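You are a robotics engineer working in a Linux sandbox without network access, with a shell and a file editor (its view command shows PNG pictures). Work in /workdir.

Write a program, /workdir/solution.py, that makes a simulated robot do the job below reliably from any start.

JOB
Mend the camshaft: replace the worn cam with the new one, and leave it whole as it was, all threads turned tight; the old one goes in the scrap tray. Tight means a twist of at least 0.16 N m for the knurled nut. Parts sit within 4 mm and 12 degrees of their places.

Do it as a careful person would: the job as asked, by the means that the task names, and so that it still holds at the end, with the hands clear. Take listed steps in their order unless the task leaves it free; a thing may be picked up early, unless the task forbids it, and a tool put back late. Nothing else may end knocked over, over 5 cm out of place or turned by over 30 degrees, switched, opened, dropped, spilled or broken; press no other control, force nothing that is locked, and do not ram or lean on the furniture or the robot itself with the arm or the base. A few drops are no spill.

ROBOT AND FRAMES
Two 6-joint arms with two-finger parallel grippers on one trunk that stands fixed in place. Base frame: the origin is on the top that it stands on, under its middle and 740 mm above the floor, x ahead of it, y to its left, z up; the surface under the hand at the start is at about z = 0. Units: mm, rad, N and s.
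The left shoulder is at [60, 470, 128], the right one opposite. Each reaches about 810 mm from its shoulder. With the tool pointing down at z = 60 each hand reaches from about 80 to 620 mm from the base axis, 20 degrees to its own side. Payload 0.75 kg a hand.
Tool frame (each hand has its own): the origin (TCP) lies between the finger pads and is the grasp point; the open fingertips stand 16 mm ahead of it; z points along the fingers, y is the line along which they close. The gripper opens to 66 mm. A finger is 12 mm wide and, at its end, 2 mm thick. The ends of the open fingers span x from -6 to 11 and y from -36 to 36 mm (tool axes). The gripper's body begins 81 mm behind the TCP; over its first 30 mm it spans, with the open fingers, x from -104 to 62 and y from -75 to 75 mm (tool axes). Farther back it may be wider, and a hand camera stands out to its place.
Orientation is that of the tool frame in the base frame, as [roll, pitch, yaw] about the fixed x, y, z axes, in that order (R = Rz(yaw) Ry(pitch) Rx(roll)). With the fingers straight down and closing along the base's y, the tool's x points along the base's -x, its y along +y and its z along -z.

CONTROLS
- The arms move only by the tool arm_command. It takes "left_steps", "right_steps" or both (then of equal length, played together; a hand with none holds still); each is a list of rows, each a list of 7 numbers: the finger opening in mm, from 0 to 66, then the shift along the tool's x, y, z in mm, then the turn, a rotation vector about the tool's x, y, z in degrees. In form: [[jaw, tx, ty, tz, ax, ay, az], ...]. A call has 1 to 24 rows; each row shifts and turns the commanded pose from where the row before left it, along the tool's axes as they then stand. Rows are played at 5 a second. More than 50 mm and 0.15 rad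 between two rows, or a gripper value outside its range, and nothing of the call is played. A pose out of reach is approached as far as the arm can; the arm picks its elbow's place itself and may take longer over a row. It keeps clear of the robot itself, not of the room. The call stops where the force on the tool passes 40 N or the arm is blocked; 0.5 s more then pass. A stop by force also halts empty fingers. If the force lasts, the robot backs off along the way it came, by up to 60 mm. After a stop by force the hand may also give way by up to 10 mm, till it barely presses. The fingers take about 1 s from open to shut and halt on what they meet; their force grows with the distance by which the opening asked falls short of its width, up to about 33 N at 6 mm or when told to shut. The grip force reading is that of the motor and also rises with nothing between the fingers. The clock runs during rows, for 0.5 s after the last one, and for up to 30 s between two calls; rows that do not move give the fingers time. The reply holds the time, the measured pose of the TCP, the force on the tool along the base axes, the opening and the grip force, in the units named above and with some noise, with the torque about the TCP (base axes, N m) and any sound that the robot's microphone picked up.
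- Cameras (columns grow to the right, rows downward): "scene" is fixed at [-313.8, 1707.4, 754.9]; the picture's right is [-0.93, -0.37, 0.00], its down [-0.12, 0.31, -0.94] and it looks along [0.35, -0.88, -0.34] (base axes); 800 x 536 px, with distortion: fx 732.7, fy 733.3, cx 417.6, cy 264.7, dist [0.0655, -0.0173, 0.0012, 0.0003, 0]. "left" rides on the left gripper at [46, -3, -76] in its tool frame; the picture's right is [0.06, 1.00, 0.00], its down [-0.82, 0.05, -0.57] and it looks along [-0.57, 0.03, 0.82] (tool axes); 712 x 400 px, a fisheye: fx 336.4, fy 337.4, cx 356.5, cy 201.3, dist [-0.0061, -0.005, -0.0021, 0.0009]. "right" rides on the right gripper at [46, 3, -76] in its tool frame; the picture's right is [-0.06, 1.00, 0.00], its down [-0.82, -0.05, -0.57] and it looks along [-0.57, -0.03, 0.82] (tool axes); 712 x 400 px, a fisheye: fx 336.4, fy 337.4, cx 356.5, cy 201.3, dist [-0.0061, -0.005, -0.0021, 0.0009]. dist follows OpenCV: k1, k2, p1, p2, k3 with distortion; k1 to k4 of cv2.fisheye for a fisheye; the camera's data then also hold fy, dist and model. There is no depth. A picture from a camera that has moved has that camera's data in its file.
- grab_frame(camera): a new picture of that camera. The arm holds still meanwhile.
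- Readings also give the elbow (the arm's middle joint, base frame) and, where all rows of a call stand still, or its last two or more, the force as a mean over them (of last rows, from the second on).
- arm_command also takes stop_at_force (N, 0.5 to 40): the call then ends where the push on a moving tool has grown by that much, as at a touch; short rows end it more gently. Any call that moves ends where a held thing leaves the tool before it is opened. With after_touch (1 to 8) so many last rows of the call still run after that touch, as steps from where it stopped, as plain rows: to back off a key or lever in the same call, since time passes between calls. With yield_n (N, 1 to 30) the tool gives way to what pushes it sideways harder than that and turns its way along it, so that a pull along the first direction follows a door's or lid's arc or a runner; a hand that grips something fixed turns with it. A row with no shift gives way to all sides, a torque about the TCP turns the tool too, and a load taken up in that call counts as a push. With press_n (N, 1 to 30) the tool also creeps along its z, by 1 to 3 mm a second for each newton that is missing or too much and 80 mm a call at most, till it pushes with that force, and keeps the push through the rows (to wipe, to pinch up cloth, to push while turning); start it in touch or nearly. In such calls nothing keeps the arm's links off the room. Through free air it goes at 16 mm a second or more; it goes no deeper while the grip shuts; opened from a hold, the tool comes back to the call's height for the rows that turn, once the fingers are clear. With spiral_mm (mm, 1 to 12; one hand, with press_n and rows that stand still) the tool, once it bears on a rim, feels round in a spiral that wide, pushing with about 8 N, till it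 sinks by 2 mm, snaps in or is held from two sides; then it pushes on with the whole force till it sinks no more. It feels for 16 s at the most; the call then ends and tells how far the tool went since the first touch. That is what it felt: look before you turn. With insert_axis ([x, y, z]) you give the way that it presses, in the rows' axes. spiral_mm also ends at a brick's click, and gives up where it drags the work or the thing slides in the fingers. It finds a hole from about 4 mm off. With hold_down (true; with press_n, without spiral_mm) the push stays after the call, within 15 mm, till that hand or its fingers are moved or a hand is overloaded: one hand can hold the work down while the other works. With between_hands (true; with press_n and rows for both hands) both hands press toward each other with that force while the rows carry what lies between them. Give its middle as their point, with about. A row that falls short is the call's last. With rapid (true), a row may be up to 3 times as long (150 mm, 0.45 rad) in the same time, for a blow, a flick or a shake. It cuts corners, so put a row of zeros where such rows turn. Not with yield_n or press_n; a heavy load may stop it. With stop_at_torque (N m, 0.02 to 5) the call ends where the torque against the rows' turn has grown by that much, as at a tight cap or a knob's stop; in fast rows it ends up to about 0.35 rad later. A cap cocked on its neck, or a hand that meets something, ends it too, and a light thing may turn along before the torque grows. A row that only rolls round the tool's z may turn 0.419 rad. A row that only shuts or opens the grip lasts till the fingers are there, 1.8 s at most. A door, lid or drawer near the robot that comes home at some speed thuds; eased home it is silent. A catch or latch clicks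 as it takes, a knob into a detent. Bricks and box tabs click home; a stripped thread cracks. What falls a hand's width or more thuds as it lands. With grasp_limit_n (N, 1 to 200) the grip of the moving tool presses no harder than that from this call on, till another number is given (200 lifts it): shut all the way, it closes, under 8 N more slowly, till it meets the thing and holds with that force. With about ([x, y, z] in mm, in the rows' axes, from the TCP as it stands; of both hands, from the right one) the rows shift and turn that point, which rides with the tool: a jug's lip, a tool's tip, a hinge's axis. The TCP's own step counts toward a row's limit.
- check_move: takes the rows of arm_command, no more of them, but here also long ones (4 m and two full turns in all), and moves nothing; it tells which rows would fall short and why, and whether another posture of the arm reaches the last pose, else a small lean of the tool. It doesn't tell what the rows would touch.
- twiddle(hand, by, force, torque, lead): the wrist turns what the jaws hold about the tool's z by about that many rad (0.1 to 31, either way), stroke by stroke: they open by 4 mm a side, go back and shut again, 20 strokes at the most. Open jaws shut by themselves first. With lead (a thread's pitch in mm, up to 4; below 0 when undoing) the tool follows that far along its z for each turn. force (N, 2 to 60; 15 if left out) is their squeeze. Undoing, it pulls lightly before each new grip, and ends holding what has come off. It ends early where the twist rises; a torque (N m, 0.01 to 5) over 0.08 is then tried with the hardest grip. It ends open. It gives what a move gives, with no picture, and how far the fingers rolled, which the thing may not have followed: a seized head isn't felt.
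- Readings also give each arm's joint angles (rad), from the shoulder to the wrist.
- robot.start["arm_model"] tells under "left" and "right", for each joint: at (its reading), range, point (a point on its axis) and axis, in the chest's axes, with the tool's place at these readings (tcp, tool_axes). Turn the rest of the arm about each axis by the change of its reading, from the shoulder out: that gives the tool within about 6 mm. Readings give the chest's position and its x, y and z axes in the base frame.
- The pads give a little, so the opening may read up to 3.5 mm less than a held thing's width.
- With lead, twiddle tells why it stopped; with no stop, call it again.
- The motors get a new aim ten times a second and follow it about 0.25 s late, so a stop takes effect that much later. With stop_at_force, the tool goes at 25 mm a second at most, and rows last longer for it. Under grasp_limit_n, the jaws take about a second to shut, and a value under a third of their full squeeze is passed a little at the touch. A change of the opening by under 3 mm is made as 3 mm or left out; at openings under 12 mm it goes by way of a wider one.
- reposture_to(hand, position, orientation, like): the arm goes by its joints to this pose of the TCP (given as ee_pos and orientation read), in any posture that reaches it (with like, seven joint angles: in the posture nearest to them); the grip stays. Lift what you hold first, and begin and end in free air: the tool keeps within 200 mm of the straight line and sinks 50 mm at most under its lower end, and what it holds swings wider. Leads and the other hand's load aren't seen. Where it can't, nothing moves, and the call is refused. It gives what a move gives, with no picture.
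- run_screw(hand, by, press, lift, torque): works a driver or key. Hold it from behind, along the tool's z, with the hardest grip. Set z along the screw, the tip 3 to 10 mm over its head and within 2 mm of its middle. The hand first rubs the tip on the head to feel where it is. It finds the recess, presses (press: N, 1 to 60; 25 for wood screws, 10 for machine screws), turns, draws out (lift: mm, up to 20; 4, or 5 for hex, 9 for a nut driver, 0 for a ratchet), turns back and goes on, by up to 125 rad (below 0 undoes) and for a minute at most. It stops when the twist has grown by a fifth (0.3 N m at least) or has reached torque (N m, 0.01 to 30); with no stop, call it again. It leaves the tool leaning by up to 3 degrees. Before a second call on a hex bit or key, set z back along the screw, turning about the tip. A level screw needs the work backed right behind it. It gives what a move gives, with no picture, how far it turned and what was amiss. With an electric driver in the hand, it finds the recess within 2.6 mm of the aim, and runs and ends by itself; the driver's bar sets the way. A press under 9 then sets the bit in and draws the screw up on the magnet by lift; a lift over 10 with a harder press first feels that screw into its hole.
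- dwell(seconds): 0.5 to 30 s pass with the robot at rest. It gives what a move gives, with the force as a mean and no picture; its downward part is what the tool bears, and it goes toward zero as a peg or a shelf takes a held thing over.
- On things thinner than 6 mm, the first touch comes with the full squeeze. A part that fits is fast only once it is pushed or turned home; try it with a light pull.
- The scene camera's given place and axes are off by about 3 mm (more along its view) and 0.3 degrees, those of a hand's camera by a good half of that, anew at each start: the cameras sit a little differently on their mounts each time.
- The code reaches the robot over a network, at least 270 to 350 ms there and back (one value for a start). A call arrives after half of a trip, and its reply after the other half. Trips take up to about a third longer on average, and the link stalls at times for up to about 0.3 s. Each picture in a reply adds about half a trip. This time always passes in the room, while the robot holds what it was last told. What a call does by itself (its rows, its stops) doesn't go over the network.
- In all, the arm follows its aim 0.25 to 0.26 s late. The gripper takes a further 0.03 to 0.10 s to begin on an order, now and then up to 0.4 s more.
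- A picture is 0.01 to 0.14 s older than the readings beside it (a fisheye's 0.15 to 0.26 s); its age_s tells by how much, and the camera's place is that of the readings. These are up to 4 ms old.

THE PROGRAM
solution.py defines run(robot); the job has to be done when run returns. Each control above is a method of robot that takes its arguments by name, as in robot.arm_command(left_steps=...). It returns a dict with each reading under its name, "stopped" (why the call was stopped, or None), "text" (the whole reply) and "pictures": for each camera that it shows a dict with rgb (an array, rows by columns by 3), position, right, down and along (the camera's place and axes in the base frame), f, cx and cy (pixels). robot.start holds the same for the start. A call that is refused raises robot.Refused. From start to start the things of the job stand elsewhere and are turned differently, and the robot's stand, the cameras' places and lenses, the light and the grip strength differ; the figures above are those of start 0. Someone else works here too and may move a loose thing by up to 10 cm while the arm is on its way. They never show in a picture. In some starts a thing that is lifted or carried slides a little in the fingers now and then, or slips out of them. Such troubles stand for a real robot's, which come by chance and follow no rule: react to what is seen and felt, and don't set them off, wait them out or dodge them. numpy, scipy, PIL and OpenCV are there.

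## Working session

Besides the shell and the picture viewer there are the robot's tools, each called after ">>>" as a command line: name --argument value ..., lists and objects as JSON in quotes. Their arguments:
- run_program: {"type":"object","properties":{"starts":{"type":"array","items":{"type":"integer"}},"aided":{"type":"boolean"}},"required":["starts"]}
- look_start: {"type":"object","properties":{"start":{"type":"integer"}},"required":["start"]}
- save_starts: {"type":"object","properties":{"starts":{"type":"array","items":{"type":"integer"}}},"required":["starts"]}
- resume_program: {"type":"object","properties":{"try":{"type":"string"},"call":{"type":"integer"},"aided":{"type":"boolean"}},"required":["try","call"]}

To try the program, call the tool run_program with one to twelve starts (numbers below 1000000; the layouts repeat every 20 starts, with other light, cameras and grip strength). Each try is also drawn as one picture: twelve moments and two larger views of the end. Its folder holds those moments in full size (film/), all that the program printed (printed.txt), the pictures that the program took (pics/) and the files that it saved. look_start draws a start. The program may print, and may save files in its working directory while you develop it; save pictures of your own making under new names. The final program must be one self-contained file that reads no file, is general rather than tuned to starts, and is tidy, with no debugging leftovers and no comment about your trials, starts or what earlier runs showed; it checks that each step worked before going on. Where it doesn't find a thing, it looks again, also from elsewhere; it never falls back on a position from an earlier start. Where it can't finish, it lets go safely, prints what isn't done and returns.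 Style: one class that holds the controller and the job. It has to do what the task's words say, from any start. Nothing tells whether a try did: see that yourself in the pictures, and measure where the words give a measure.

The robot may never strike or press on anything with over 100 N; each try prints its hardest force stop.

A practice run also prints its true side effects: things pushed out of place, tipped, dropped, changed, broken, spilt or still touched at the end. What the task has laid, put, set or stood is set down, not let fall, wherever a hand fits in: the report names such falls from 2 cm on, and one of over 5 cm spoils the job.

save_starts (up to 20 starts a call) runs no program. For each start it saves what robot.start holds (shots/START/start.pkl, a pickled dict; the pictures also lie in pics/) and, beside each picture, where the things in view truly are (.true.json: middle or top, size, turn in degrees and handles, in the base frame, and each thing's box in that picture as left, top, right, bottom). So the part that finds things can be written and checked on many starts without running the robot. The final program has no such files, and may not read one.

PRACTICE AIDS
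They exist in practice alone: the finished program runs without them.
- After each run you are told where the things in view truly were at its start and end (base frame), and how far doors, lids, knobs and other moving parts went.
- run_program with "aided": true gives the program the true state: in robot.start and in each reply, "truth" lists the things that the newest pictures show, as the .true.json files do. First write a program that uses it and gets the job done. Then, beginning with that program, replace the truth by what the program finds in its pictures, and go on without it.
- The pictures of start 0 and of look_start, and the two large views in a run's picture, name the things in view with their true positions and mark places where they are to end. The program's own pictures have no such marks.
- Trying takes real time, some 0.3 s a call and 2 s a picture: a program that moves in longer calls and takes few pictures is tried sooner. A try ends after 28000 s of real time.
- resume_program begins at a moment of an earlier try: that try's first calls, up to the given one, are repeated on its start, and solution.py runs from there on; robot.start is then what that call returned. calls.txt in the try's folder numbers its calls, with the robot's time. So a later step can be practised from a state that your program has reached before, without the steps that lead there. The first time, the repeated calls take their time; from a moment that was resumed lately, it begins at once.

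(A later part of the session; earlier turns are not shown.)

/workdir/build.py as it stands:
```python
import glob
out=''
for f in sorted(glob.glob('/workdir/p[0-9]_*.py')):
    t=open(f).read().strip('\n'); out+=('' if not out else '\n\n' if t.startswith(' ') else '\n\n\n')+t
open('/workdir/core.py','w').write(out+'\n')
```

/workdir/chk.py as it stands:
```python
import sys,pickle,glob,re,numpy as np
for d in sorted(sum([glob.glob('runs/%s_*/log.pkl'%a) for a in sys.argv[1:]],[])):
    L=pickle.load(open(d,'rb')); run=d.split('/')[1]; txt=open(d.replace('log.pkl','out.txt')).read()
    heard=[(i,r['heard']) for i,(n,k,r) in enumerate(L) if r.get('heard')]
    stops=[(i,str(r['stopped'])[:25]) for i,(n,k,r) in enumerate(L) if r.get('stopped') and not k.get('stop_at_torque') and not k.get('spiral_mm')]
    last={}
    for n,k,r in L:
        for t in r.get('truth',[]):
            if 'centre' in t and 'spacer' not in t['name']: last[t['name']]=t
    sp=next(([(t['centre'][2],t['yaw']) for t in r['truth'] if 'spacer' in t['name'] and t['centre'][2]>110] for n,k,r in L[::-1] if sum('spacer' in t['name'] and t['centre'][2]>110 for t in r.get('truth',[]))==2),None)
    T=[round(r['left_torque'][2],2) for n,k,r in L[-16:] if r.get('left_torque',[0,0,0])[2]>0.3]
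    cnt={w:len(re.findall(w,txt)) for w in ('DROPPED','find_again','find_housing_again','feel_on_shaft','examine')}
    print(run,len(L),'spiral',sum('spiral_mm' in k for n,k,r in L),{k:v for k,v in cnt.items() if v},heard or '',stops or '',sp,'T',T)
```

>>> run_program --starts '[8301,8403,8504,8605,8708,8809,8912,9013,9115,9216,9318,9405]' --aided true

```text
start 8301: the program ran to its end; ended at 909 s after 459 calls; force stops 0; side effects: none; picture: runs/045_start8301/film.png
truly, at the start (base frame, mm): blue cam middle [141.0, 40.0, 65.0], turned -90.0 degrees; cam spacer middle [145.0, 40.0, 76.0], turned -90.0 degrees; white cam middle [147.0, 44.0, 86.0], turned 150.0 degrees; cam spacer middle [145.0, 40.0, 97.0], turned -90.0 degrees; new cam middle [182.0, -136.0, 6.0], turned -77.0 degrees; cam spacer middle [145.0, 40.0, 117.0], turned -90.0 degrees; green cam middle [143.0, 44.0, 128.0], turned -150.0 degrees; yellow cam middle [143.0, 37.0, 149.0], turned -30.0 degrees; knurled nut middle [145.0, 40.0, 165.0], turned -90.0 degrees; worn cam middle [147.0, 37.0, 107.0], turned 30.0 degrees; scrap tray top [199.0, -305.0, 4.0], turned -102.0 degrees; timing chart middle [407.0, 348.0, 133.0], turned -92.0 degrees; cam switch housing middle [157.0, 40.0, 85.0], turned -90.0 degrees; scrap tray middle [199.0, -305.0, 18.0], turned -102.0 degrees
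truly, at the end (base frame, mm): blue cam middle [141.0, 40.0, 65.0], turned -90.0 degrees; cam spacer middle [145.0, 40.0, 76.0], turned -90.0 degrees; white cam middle [147.0, 44.0, 86.0], turned 150.0 degrees; cam spacer middle [145.0, 40.0, 97.0], turned -90.0 degrees; new cam middle [147.0, 37.0, 107.0], turned 31.0 degrees; cam spacer middle [145.0, 40.0, 118.0], turned -91.0 degrees; green cam middle [143.0, 43.0, 128.0], turned -150.0 degrees; yellow cam middle [143.0, 37.0, 149.0], turned -31.0 degrees; knurled nut middle [145.0, 40.0, 163.0], turned -85.0 degrees; worn cam middle [200.0, -304.0, 10.0], turned 111.0 degrees; scrap tray top [199.0, -305.0, 4.0], turned -102.0 degrees; timing chart middle [407.0, 348.0, 133.0], turned -92.0 degrees; scrap tray middle [199.0, -305.0, 18.0], turned -102.0 degrees

start 8403: the program ran to its end; ended at 838 s after 419 calls; force stops 0; side effects: none; picture: runs/045_start8403/film.png
truly, at the start (base frame, mm): blue cam middle [141.0, 90.0, 65.0], turned -90.0 degrees; white cam middle [147.0, 93.0, 86.0], turned 150.0 degrees; new cam middle [208.0, -44.0, 6.0], turned -105.0 degrees; green cam middle [143.0, 93.0, 128.0], turned -150.0 degrees; yellow cam middle [143.0, 87.0, 149.0], turned -30.0 degrees; knurled nut middle [145.0, 90.0, 165.0], turned -90.0 degrees; worn cam middle [147.0, 87.0, 107.0], turned 30.0 degrees; scrap tray top [155.0, -231.0, 4.0], turned -22.0 degrees; cam switch housing middle [157.0, 90.0, 85.0], turned -90.0 degrees; timing chart middle [365.0, 450.0, 133.0], turned -99.0 degrees; scrap tray middle [155.0, -231.0, 18.0], turned -22.0 degrees
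truly, at the end (base frame, mm): blue cam middle [141.0, 90.0, 65.0], turned -90.0 degrees; cam spacer middle [145.0, 90.0, 76.0], turned -90.0 degrees; white cam middle [147.0, 93.0, 86.0], turned 150.0 degrees; cam spacer middle [145.0, 90.0, 97.0], turned -90.0 degrees; new cam middle [147.0, 87.0, 107.0], turned 31.0 degrees; cam spacer middle [144.0, 90.0, 117.0], turned -88.0 degrees; green cam middle [143.0, 93.0, 128.0], turned -149.0 degrees; cam spacer middle [144.0, 90.0, 138.0], turned -90.0 degrees; yellow cam middle [143.0, 86.0, 149.0], turned -30.0 degrees; knurled nut middle [145.0, 90.0, 165.0], turned -152.0 degrees; worn cam middle [156.0, -228.0, 10.0], turned 160.0 degrees; scrap tray top [155.0, -231.0, 4.0], turned -22.0 degrees; timing chart middle [365.0, 450.0, 133.0], turned -99.0 degrees; scrap tray middle [155.0, -231.0, 18.0], turned -22.0 degrees

start 8504: the program ran to its end; ended at 764 s after 410 calls; force stops 0; side effects: none; picture: runs/045_start8504/film.png
truly, at the start (base frame, mm): blue cam middle [191.0, 90.0, 65.0], turned -90.0 degrees; cam spacer middle [195.0, 90.0, 76.0], turned -90.0 degrees; white cam middle [197.0, 93.0, 86.0], turned 150.0 degrees; cam spacer middle [195.0, 90.0, 97.0], turned -90.0 degrees; new cam middle [40.0, -146.0, 6.0], turned -8.0 degrees; cam spacer middle [195.0, 90.0, 117.0], turned -90.0 degrees; green cam middle [193.0, 93.0, 128.0], turned -150.0 degrees; cam spacer middle [195.0, 90.0, 138.0], turned -90.0 degrees; yellow cam middle [193.0, 87.0, 149.0], turned -30.0 degrees; knurled nut middle [195.0, 90.0, 165.0], turned -90.0 degrees; worn cam middle [197.0, 87.0, 107.0], turned 30.0 degrees; scrap tray top [370.0, -232.0, 4.0], turned -75.0 degrees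; cam switch housing middle [207.0, 90.0, 85.0], turned -90.0 degrees; scrap tray middle [370.0, -232.0, 18.0], turned -75.0 degrees; timing chart middle [437.0, 343.0, 133.0], turned -92.0 degrees
truly, at the end (base frame, mm): blue cam middle [191.0, 90.0, 65.0], turned -90.0 degrees; cam spacer middle [195.0, 90.0, 76.0], turned -90.0 degrees; white cam middle [197.0, 93.0, 86.0], turned 150.0 degrees; cam spacer middle [195.0, 90.0, 97.0], turned -90.0 degrees; new cam middle [197.0, 86.0, 107.0], turned 30.0 degrees; cam spacer middle [195.0, 89.0, 117.0], turned -90.0 degrees; green cam middle [193.0, 93.0, 128.0], turned -149.0 degrees; cam spacer middle [194.0, 90.0, 138.0], turned -90.0 degrees; yellow cam middle [193.0, 86.0, 149.0], turned -31.0 degrees; knurled nut middle [195.0, 90.0, 165.0], turned -153.0 degrees; worn cam middle [379.0, -230.0, 10.0], turned 101.0 degrees; timing chart middle [437.0, 343.0, 133.0], turned -92.0 degrees; scrap tray middle [370.0, -232.0, 18.0], turned -75.0 degrees

start 8605: the program ran to its end; ended at 892 s after 484 calls; force stops 0; side effects: none; picture: runs/045_start8605/film.png
truly, at the start (base frame, mm): blue cam middle [241.0, -10.0, 65.0], turned -90.0 degrees; cam spacer middle [245.0, -10.0, 76.0], turned -90.0 degrees; white cam middle [247.0, -6.0, 86.0], turned 150.0 degrees; cam spacer middle [245.0, -10.0, 97.0], turned -90.0 degrees; new cam middle [190.0, -198.0, 6.0], turned -7.0 degrees; cam spacer middle [245.0, -10.0, 117.0], turned -90.0 degrees; green cam middle [243.0, -6.0, 128.0], turned -150.0 degrees; cam spacer middle [245.0, -10.0, 138.0], turned -90.0 degrees; yellow cam middle [243.0, -13.0, 149.0], turned -30.0 degrees; knurled nut middle [245.0, -10.0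, 165.0], turned -90.0 degrees; worn cam middle [247.0, -13.0, 107.0], turned 30.0 degrees; scrap tray top [366.0, -218.0, 4.0], turned -122.0 degrees; scrap tray middle [366.0, -218.0, 18.0], turned -122.0 degrees; cam switch housing middle [257.0, -10.0, 85.0], turned -90.0 degrees; timing chart middle [494.0, 265.0, 133.0], turned -93.0 degrees
truly, at the end (base frame, mm): blue cam middle [241.0, -10.0, 65.0], turned -90.0 degrees; cam spacer middle [245.0, -10.0, 76.0], turned -90.0 degrees; white cam middle [247.0, -6.0, 86.0], turned 150.0 degrees; cam spacer middle [245.0, -10.0, 97.0], turned -90.0 degrees; new cam middle [247.0, -13.0, 107.0], turned 31.0 degrees; cam spacer middle [245.0, -9.0, 117.0], turned -91.0 degrees; green cam middle [243.0, -6.0, 128.0], turned -150.0 degrees; cam spacer middle [245.0, -10.0, 138.0], turned -90.0 degrees; yellow cam middle [243.0, -13.0, 149.0], turned -30.0 degrees; knurled nut middle [245.0, -10.0, 165.0], turned 145.0 degrees; worn cam middle [368.0, -219.0, 10.0], turned 61.0 degrees; timing chart middle [494.0, 265.0, 133.0], turned -93.0 degrees; scrap tray middle [366.0, -218.0, 18.0], turned -122.0 degrees
#383 DROPPED in slide (-73 190 56.3 -60) 700.9

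start 8708: the program ran to its end; ended at 920 s after 479 calls; force stops 0; side effects: none; picture: runs/045_start8708/film.png
truly, at the start (base frame, mm): blue cam middle [141.0, 40.0, 65.0], turned -90.0 degrees; white cam middle [147.0, 43.0, 86.0], turned 150.0 degrees; new cam middle [142.0, -124.0, 6.0], turned 80.0 degrees; green cam middle [143.0, 43.0, 128.0], turned -150.0 degrees; cam spacer middle [145.0, 40.0, 138.0], turned -90.0 degrees; yellow cam middle [143.0, 37.0, 149.0], turned -30.0 degrees; knurled nut middle [145.0, 40.0, 165.0], turned -90.0 degrees; worn cam middle [147.0, 37.0, 107.0], turned 30.0 degrees; scrap tray top [312.0, -246.0, 4.0], turned -88.0 degrees; cam switch housing middle [157.0, 40.0, 85.0], turned -90.0 degrees; scrap tray middle [312.0, -246.0, 18.0], turned -88.0 degrees; timing chart middle [293.0, 411.0, 133.0], turned -93.0 degrees
truly, at the end (base frame, mm): blue cam middle [141.0, 40.0, 65.0], turned -90.0 degrees; cam spacer middle [145.0, 40.0, 76.0], turned -90.0 degrees; white cam middle [147.0, 44.0, 86.0], turned 150.0 degrees; cam spacer middle [145.0, 40.0, 97.0], turned -90.0 degrees; new cam middle [147.0, 37.0, 107.0], turned 31.0 degrees; cam spacer middle [145.0, 41.0, 117.0], turned -91.0 degrees; green cam middle [143.0, 44.0, 128.0], turned -150.0 degrees; cam spacer middle [144.0, 40.0, 138.0], turned -90.0 degrees; yellow cam middle [143.0, 37.0, 149.0], turned -31.0 degrees; knurled nut middle [145.0, 40.0, 165.0], turned -56.0 degrees; worn cam middle [318.0, -244.0, 10.0], turned 120.0 degrees; scrap tray top [312.0, -246.0, 4.0], turned -88.0 degrees; timing chart middle [293.0, 411.0, 133.0], turned -93.0 degrees; scrap tray middle [312.0, -246.0, 18.0], turned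 -88.0 degrees

start 8809: the program ran to its end; ended at 871 s after 446 calls; force stops 0; side effects: none; picture: runs/045_start8809/film.png
truly, at the start (base frame, mm): blue cam middle [291.0, 90.0, 65.0], turned -90.0 degrees; white cam middle [297.0, 94.0, 86.0], turned 150.0 degrees; new cam middle [95.0, -140.0, 6.0], turned 40.0 degrees; green cam middle [293.0, 94.0, 128.0], turned -150.0 degrees; yellow cam middle [293.0, 87.0, 149.0], turned -30.0 degrees; knurled nut middle [295.0, 90.0, 165.0], turned -90.0 degrees; worn cam middle [297.0, 87.0, 107.0], turned 30.0 degrees; scrap tray top [349.0, -173.0, 4.0], turned -79.0 degrees; cam switch housing middle [307.0, 90.0, 85.0], turned -90.0 degrees; scrap tray middle [349.0, -173.0, 18.0], turned -79.0 degrees; timing chart middle [497.0, 413.0, 133.0], turned -93.0 degrees
truly, at the end (base frame, mm): blue cam middle [290.0, 91.0, 65.0], turned -90.0 degrees; white cam middle [296.0, 95.0, 86.0], turned 150.0 degrees; new cam middle [296.0, 88.0, 107.0], turned 30.0 degrees; green cam middle [292.0, 94.0, 128.0], turned -150.0 degrees; yellow cam middle [292.0, 88.0, 149.0], turned -31.0 degrees; knurled nut middle [294.0, 91.0, 165.0], turned -155.0 degrees; worn cam middle [355.0, -173.0, 10.0], turned 102.0 degrees; scrap tray top [349.0, -173.0, 4.0], turned -79.0 degrees; timing chart middle [497.0, 413.0, 133.0], turned -93.0 degrees
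#161 DROPPED in slide (-3 196 122.1 180) 321.7

start 8912: the program ran to its end; ended at 747 s after 390 calls; force stops 0; side effects: none; picture: runs/045_start8912/film.png
truly, at the start (base frame, mm): blue cam middle [191.0, 90.0, 65.0], turned -90.0 degrees; white cam middle [197.0, 93.0, 86.0], turned 150.0 degrees; new cam middle [149.0, -64.0, 6.0], turned -11.0 degrees; green cam middle [193.0, 93.0, 128.0], turned -150.0 degrees; cam spacer middle [195.0, 90.0, 138.0], turned -90.0 degrees; yellow cam middle [193.0, 87.0, 149.0], turned -30.0 degrees; knurled nut middle [195.0, 90.0, 165.0], turned -90.0 degrees; worn cam middle [197.0, 87.0, 107.0], turned 30.0 degrees; scrap tray top [211.0, -242.0, 4.0], turned -78.0 degrees; timing chart middle [462.0, 318.0, 133.0], turned -87.0 degrees; cam switch housing middle [207.0, 90.0, 85.0], turned -90.0 degrees; scrap tray middle [211.0, -242.0, 18.0], turned -78.0 degrees
truly, at the end (base frame, mm): blue cam middle [191.0, 90.0, 65.0], turned -90.0 degrees; white cam middle [197.0, 93.0, 86.0], turned 150.0 degrees; new cam middle [197.0, 86.0, 107.0], turned 31.0 degrees; green cam middle [193.0, 93.0, 128.0], turned -150.0 degrees; cam spacer middle [195.0, 90.0, 138.0], turned -90.0 degrees; yellow cam middle [193.0, 87.0, 149.0], turned -31.0 degrees; knurled nut middle [195.0, 90.0, 165.0], turned 164.0 degrees; worn cam middle [217.0, -240.0, 10.0], turned 99.0 degrees; scrap tray top [211.0, -242.0, 4.0], turned -78.0 degrees; timing chart middle [462.0, 318.0, 133.0], turned -87.0 degrees; scrap tray middle [211.0, -242.0, 18.0], turned -78.0 degrees
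#86 DROPPED in slide (-58 162 120.0 -60) 186.8

start 9013: the program ran to its end; ended at 833 s after 456 calls; force stops 0; side effects: none; picture: runs/045_start9013/film.png
truly, at the start (base frame, mm): blue cam middle [341.0, 40.0, 65.0], turned -90.0 degrees; white cam middle [347.0, 44.0, 86.0], turned 150.0 degrees; new cam middle [369.0, -116.0, 6.0], turned 146.0 degrees; green cam middle [343.0, 44.0, 128.0], turned -150.0 degrees; yellow cam middle [343.0, 37.0, 149.0], turned -30.0 degrees; knurled nut middle [345.0, 40.0, 165.0], turned -90.0 degrees; worn cam middle [347.0, 37.0, 107.0], turned 30.0 degrees; scrap tray top [174.0, -131.0, 4.0], turned -126.0 degrees; cam switch housing middle [357.0, 40.0, 85.0], turned -90.0 degrees; scrap tray middle [174.0, -131.0, 18.0], turned -126.0 degrees
truly, at the end (base frame, mm): blue cam middle [341.0, 40.0, 65.0], turned -90.0 degrees; white cam middle [347.0, 43.0, 86.0], turned 150.0 degrees; new cam middle [347.0, 37.0, 107.0], turned 31.0 degrees; cam spacer middle [345.0, 40.0, 118.0], turned -91.0 degrees; green cam middle [343.0, 43.0, 128.0], turned -150.0 degrees; cam spacer middle [345.0, 40.0, 139.0], turned -91.0 degrees; yellow cam middle [343.0, 37.0, 149.0], turned -31.0 degrees; knurled nut middle [345.0, 40.0, 163.0], turned 144.0 degrees; worn cam middle [171.0, -128.0, 10.0], turned -159.0 degrees; scrap tray top [174.0, -131.0, 4.0], turned -126.0 degrees

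start 9115: the program ran to its end; ended at 796 s after 420 calls; force stops 0; side effects: none; picture: runs/045_start9115/film.png
truly, at the start (base frame, mm): blue cam middle [291.0, 90.0, 65.0], turned -90.0 degrees; cam spacer middle [295.0, 90.0, 76.0], turned -90.0 degrees; white cam middle [297.0, 93.0, 86.0], turned 150.0 degrees; cam spacer middle [295.0, 90.0, 97.0], turned -90.0 degrees; new cam middle [152.0, 2.0, 6.0], turned 76.0 degrees; cam spacer middle [295.0, 90.0, 117.0], turned -90.0 degrees; green cam middle [293.0, 93.0, 128.0], turned -150.0 degrees; cam spacer middle [295.0, 90.0, 138.0], turned -90.0 degrees; yellow cam middle [293.0, 87.0, 149.0], turned -30.0 degrees; knurled nut middle [295.0, 90.0, 165.0], turned -90.0 degrees; worn cam middle [297.0, 87.0, 107.0], turned 30.0 degrees; scrap tray top [435.0, -154.0, 4.0], turned -77.0 degrees; cam switch housing middle [307.0, 90.0, 85.0], turned -90.0 degrees; timing chart middle [539.0, 327.0, 133.0], turned -91.0 degrees
truly, at the end (base frame, mm): blue cam middle [291.0, 90.0, 65.0], turned -90.0 degrees; cam spacer middle [295.0, 90.0, 76.0], turned -90.0 degrees; white cam middle [297.0, 94.0, 86.0], turned 150.0 degrees; cam spacer middle [295.0, 90.0, 97.0], turned -90.0 degrees; new cam middle [297.0, 87.0, 107.0], turned 31.0 degrees; cam spacer middle [295.0, 90.0, 117.0], turned -90.0 degrees; green cam middle [293.0, 93.0, 128.0], turned -149.0 degrees; cam spacer middle [295.0, 90.0, 138.0], turned -89.0 degrees; yellow cam middle [293.0, 87.0, 149.0], turned -30.0 degrees; knurled nut middle [295.0, 90.0, 165.0], turned 139.0 degrees; worn cam middle [441.0, -154.0, 10.0], turned 100.0 degrees; timing chart middle [539.0, 327.0, 133.0], turned -91.0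 degrees
#88 DROPPED in slide (-89 148 39.5 -60) 188.1

start 9216: the program ran to its end; ended at 769 s after 411 calls; force stops 0; side effects: none; picture: runs/045_start9216/film.png
truly, at the start (base frame, mm): blue cam middle [291.0, 90.0, 65.0], turned -90.0 degrees; white cam middle [297.0, 93.0, 86.0], turned 150.0 degrees; new cam middle [116.0, -27.0, 6.0], turned -82.0 degrees; green cam middle [293.0, 93.0, 128.0], turned -150.0 degrees; yellow cam middle [293.0, 87.0, 149.0], turned -30.0 degrees; knurled nut middle [295.0, 90.0, 165.0], turned -90.0 degrees; worn cam middle [297.0, 87.0, 107.0], turned 30.0 degrees; scrap tray top [353.0, -261.0, 4.0], turned -123.0 degrees; cam switch housing middle [307.0, 90.0, 85.0], turned -90.0 degrees; scrap tray middle [353.0, -261.0, 18.0], turned -123.0 degrees; timing chart middle [478.0, 441.0, 133.0], turned -74.0 degrees
truly, at the end (base frame, mm): blue cam middle [291.0, 90.0, 65.0], turned -90.0 degrees; white cam middle [297.0, 94.0, 86.0], turned 150.0 degrees; new cam middle [297.0, 87.0, 107.0], turned 31.0 degrees; green cam middle [293.0, 93.0, 128.0], turned -150.0 degrees; yellow cam middle [293.0, 87.0, 149.0], turned -31.0 degrees; knurled nut middle [295.0, 90.0, 165.0], turned -163.0 degrees; worn cam middle [356.0, -262.0, 10.0], turned 60.0 degrees; scrap tray top [353.0, -261.0, 4.0], turned -123.0 degrees; timing chart middle [478.0, 441.0, 133.0], turned -74.0 degrees; scrap tray middle [353.0, -261.0, 18.0], turned -123.0 degrees

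start 9318: the program ran to its end; ended at 880 s after 440 calls; force stops 0; side effects: none; picture: runs/045_start9318/film.png
truly, at the start (base frame, mm): blue cam middle [191.0, 90.0, 65.0], turned -90.0 degrees; cam spacer middle [195.0, 90.0, 76.0], turned -90.0 degrees; white cam middle [197.0, 94.0, 86.0], turned 150.0 degrees; cam spacer middle [195.0, 90.0, 97.0], turned -90.0 degrees; new cam middle [319.0, -61.0, 6.0], turned 25.0 degrees; cam spacer middle [195.0, 90.0, 117.0], turned -90.0 degrees; green cam middle [193.0, 94.0, 128.0], turned -150.0 degrees; cam spacer middle [195.0, 90.0, 138.0], turned -90.0 degrees; yellow cam middle [193.0, 87.0, 149.0], turned -30.0 degrees; knurled nut middle [195.0, 90.0, 165.0], turned -90.0 degrees; worn cam middle [197.0, 87.0, 107.0], turned 30.0 degrees; scrap tray top [117.0, -141.0, 4.0], turned -89.0 degrees; cam switch housing middle [207.0, 90.0, 85.0], turned -90.0 degrees; scrap tray middle [117.0, -141.0, 18.0], turned -89.0 degrees; timing chart middle [403.0, 458.0, 133.0], turned -81.0 degrees
truly, at the end (base frame, mm): blue cam middle [191.0, 90.0, 65.0], turned -90.0 degrees; cam spacer middle [195.0, 90.0, 76.0], turned -90.0 degrees; white cam middle [197.0, 93.0, 86.0], turned 150.0 degrees; cam spacer middle [195.0, 90.0, 97.0], turned -90.0 degrees; new cam middle [197.0, 86.0, 107.0], turned 31.0 degrees; cam spacer middle [195.0, 89.0, 117.0], turned -28.0 degrees; green cam middle [193.0, 93.0, 128.0], turned -150.0 degrees; cam spacer middle [195.0, 90.0, 138.0], turned -91.0 degrees; yellow cam middle [193.0, 86.0, 149.0], turned -30.0 degrees; knurled nut middle [195.0, 90.0, 165.0], turned -150.0 degrees; worn cam middle [124.0, -144.0, 10.0], turned 91.0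 degrees; scrap tray top [117.0, -140.0, 4.0], turned -89.0 degrees; timing chart middle [403.0, 458.0, 133.0], turned -81.0 degrees

start 9405: the program ran to its end; ended at 811 s after 438 calls; force stops 0; side effects: none; picture: runs/045_start9405/film.png
truly, at the start (base frame, mm): blue cam middle [241.0, -10.0, 65.0], turned -90.0 degrees; cam spacer middle [245.0, -10.0, 76.0], turned -90.0 degrees; white cam middle [247.0, -6.0, 86.0], turned 150.0 degrees; cam spacer middle [245.0, -10.0, 97.0], turned -90.0 degrees; new cam middle [190.0, -198.0, 6.0], turned -7.0 degrees; cam spacer middle [245.0, -10.0, 117.0], turned -90.0 degrees; green cam middle [243.0, -6.0, 128.0], turned -150.0 degrees; cam spacer middle [245.0, -10.0, 138.0], turned -90.0 degrees; yellow cam middle [243.0, -13.0, 149.0], turned -30.0 degrees; knurled nut middle [245.0, -10.0, 165.0], turned -90.0 degrees; worn cam middle [247.0, -13.0, 107.0], turned 30.0 degrees; scrap tray top [366.0, -218.0, 4.0], turned -122.0 degrees; cam switch housing middle [257.0, -10.0, 85.0], turned -90.0 degrees; scrap tray middle [366.0, -218.0, 18.0], turned -122.0 degrees; timing chart middle [494.0, 265.0, 133.0], turned -93.0 degrees
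truly, at the end (base frame, mm): blue cam middle [241.0, -10.0, 65.0], turned -90.0 degrees; cam spacer middle [245.0, -10.0, 76.0], turned -90.0 degrees; white cam middle [247.0, -7.0, 86.0], turned 150.0 degrees; cam spacer middle [245.0, -10.0, 97.0], turned -90.0 degrees; new cam middle [247.0, -14.0, 107.0], turned 31.0 degrees; cam spacer middle [244.0, -10.0, 117.0], turned -90.0 degrees; green cam middle [243.0, -7.0, 128.0], turned -151.0 degrees; cam spacer middle [245.0, -10.0, 138.0], turned -90.0 degrees; yellow cam middle [243.0, -14.0, 149.0], turned -31.0 degrees; knurled nut middle [245.0, -10.0, 165.0], turned -153.0 degrees; worn cam middle [370.0, -214.0, 10.0], turned 90.0 degrees; timing chart middle [494.0, 265.0, 133.0], turned -93.0 degrees; scrap tray middle [366.0, -218.0, 18.0], turned -122.0 degrees
```

```bash
cd /workdir && python3 build.py && wc -l core.py && python3 chk.py 045 | tail -40 && ls runs | tail -15
```

```text
1775 core.py
045_start8301 460 spiral 1 {}   [(117.0, -90.0), (138.0, -90.0)] T [0.35, 0.35]
045_start8403 420 spiral 0 {}   [(117.0, -88.0), (138.0, -90.0)] T [0.33, 0.31, 0.33]
045_start8504 411 spiral 0 {}   [(117.0, -90.0), (138.0, -90.0)] T [0.31, 0.33, 0.37]
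045_start8605 485 spiral 1 {'DROPPED': 1, 'examine': 2} [(238, 'thud')] [(238, 'stopped in row 6 (left ha'), (383, 'stopped in row 5 (left ha')] [(117.0, -91.0), (138.0, -90.0)] T [0.37, 0.36]
045_start8708 480 spiral 0 {'find_again': 1, 'examine': 3}   [(117.0, -91.0), (138.0, -90.0)] T [0.31, 0.36, 0.35]
045_start8809 447 spiral 0 {'DROPPED': 1, 'find_again': 1, 'examine': 4}  [(161, 'stopped in row 5 (left ha')] [(117.0, -105.0), (138.0, -90.0)] T [0.35, 0.34]
045_start8912 391 spiral 0 {'DROPPED': 1, 'examine': 1} [(86, 'thud')] [(86, 'stopped in row 4 (left ha')] [(117.0, -90.0), (138.0, -90.0)] T [0.34, 0.33]
045_start9013 457 spiral 1 {}   [(118.0, -91.0), (139.0, -91.0)] T [0.34, 0.4]
045_start9115 421 spiral 1 {'DROPPED': 1, 'find_again': 1, 'examine': 3}  [(88, 'stopped in row 6 (left ha')] [(117.0, -90.0), (138.0, -89.0)] T [0.33, 0.35]
045_start9216 412 spiral 0 {}   [(117.0, -97.0), (138.0, -89.0)] T [0.33, 0.36]
045_start9318 441 spiral 1 {'find_again': 1, 'examine': 2}   [(117.0, -28.0), (138.0, -91.0)] T [0.43]
045_start9405 439 spiral 1 {}   [(117.0, -90.0), (138.0, -90.0)] T [0.32, 0.36]
042_start8219
043_start8219
044_start7605
045_start8301
045_start8403
045_start8504
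045_start8605
045_start8708
045_start8809
045_start8912
045_start9013
045_start9115
045_start9216
045_start9318
045_start9405
```

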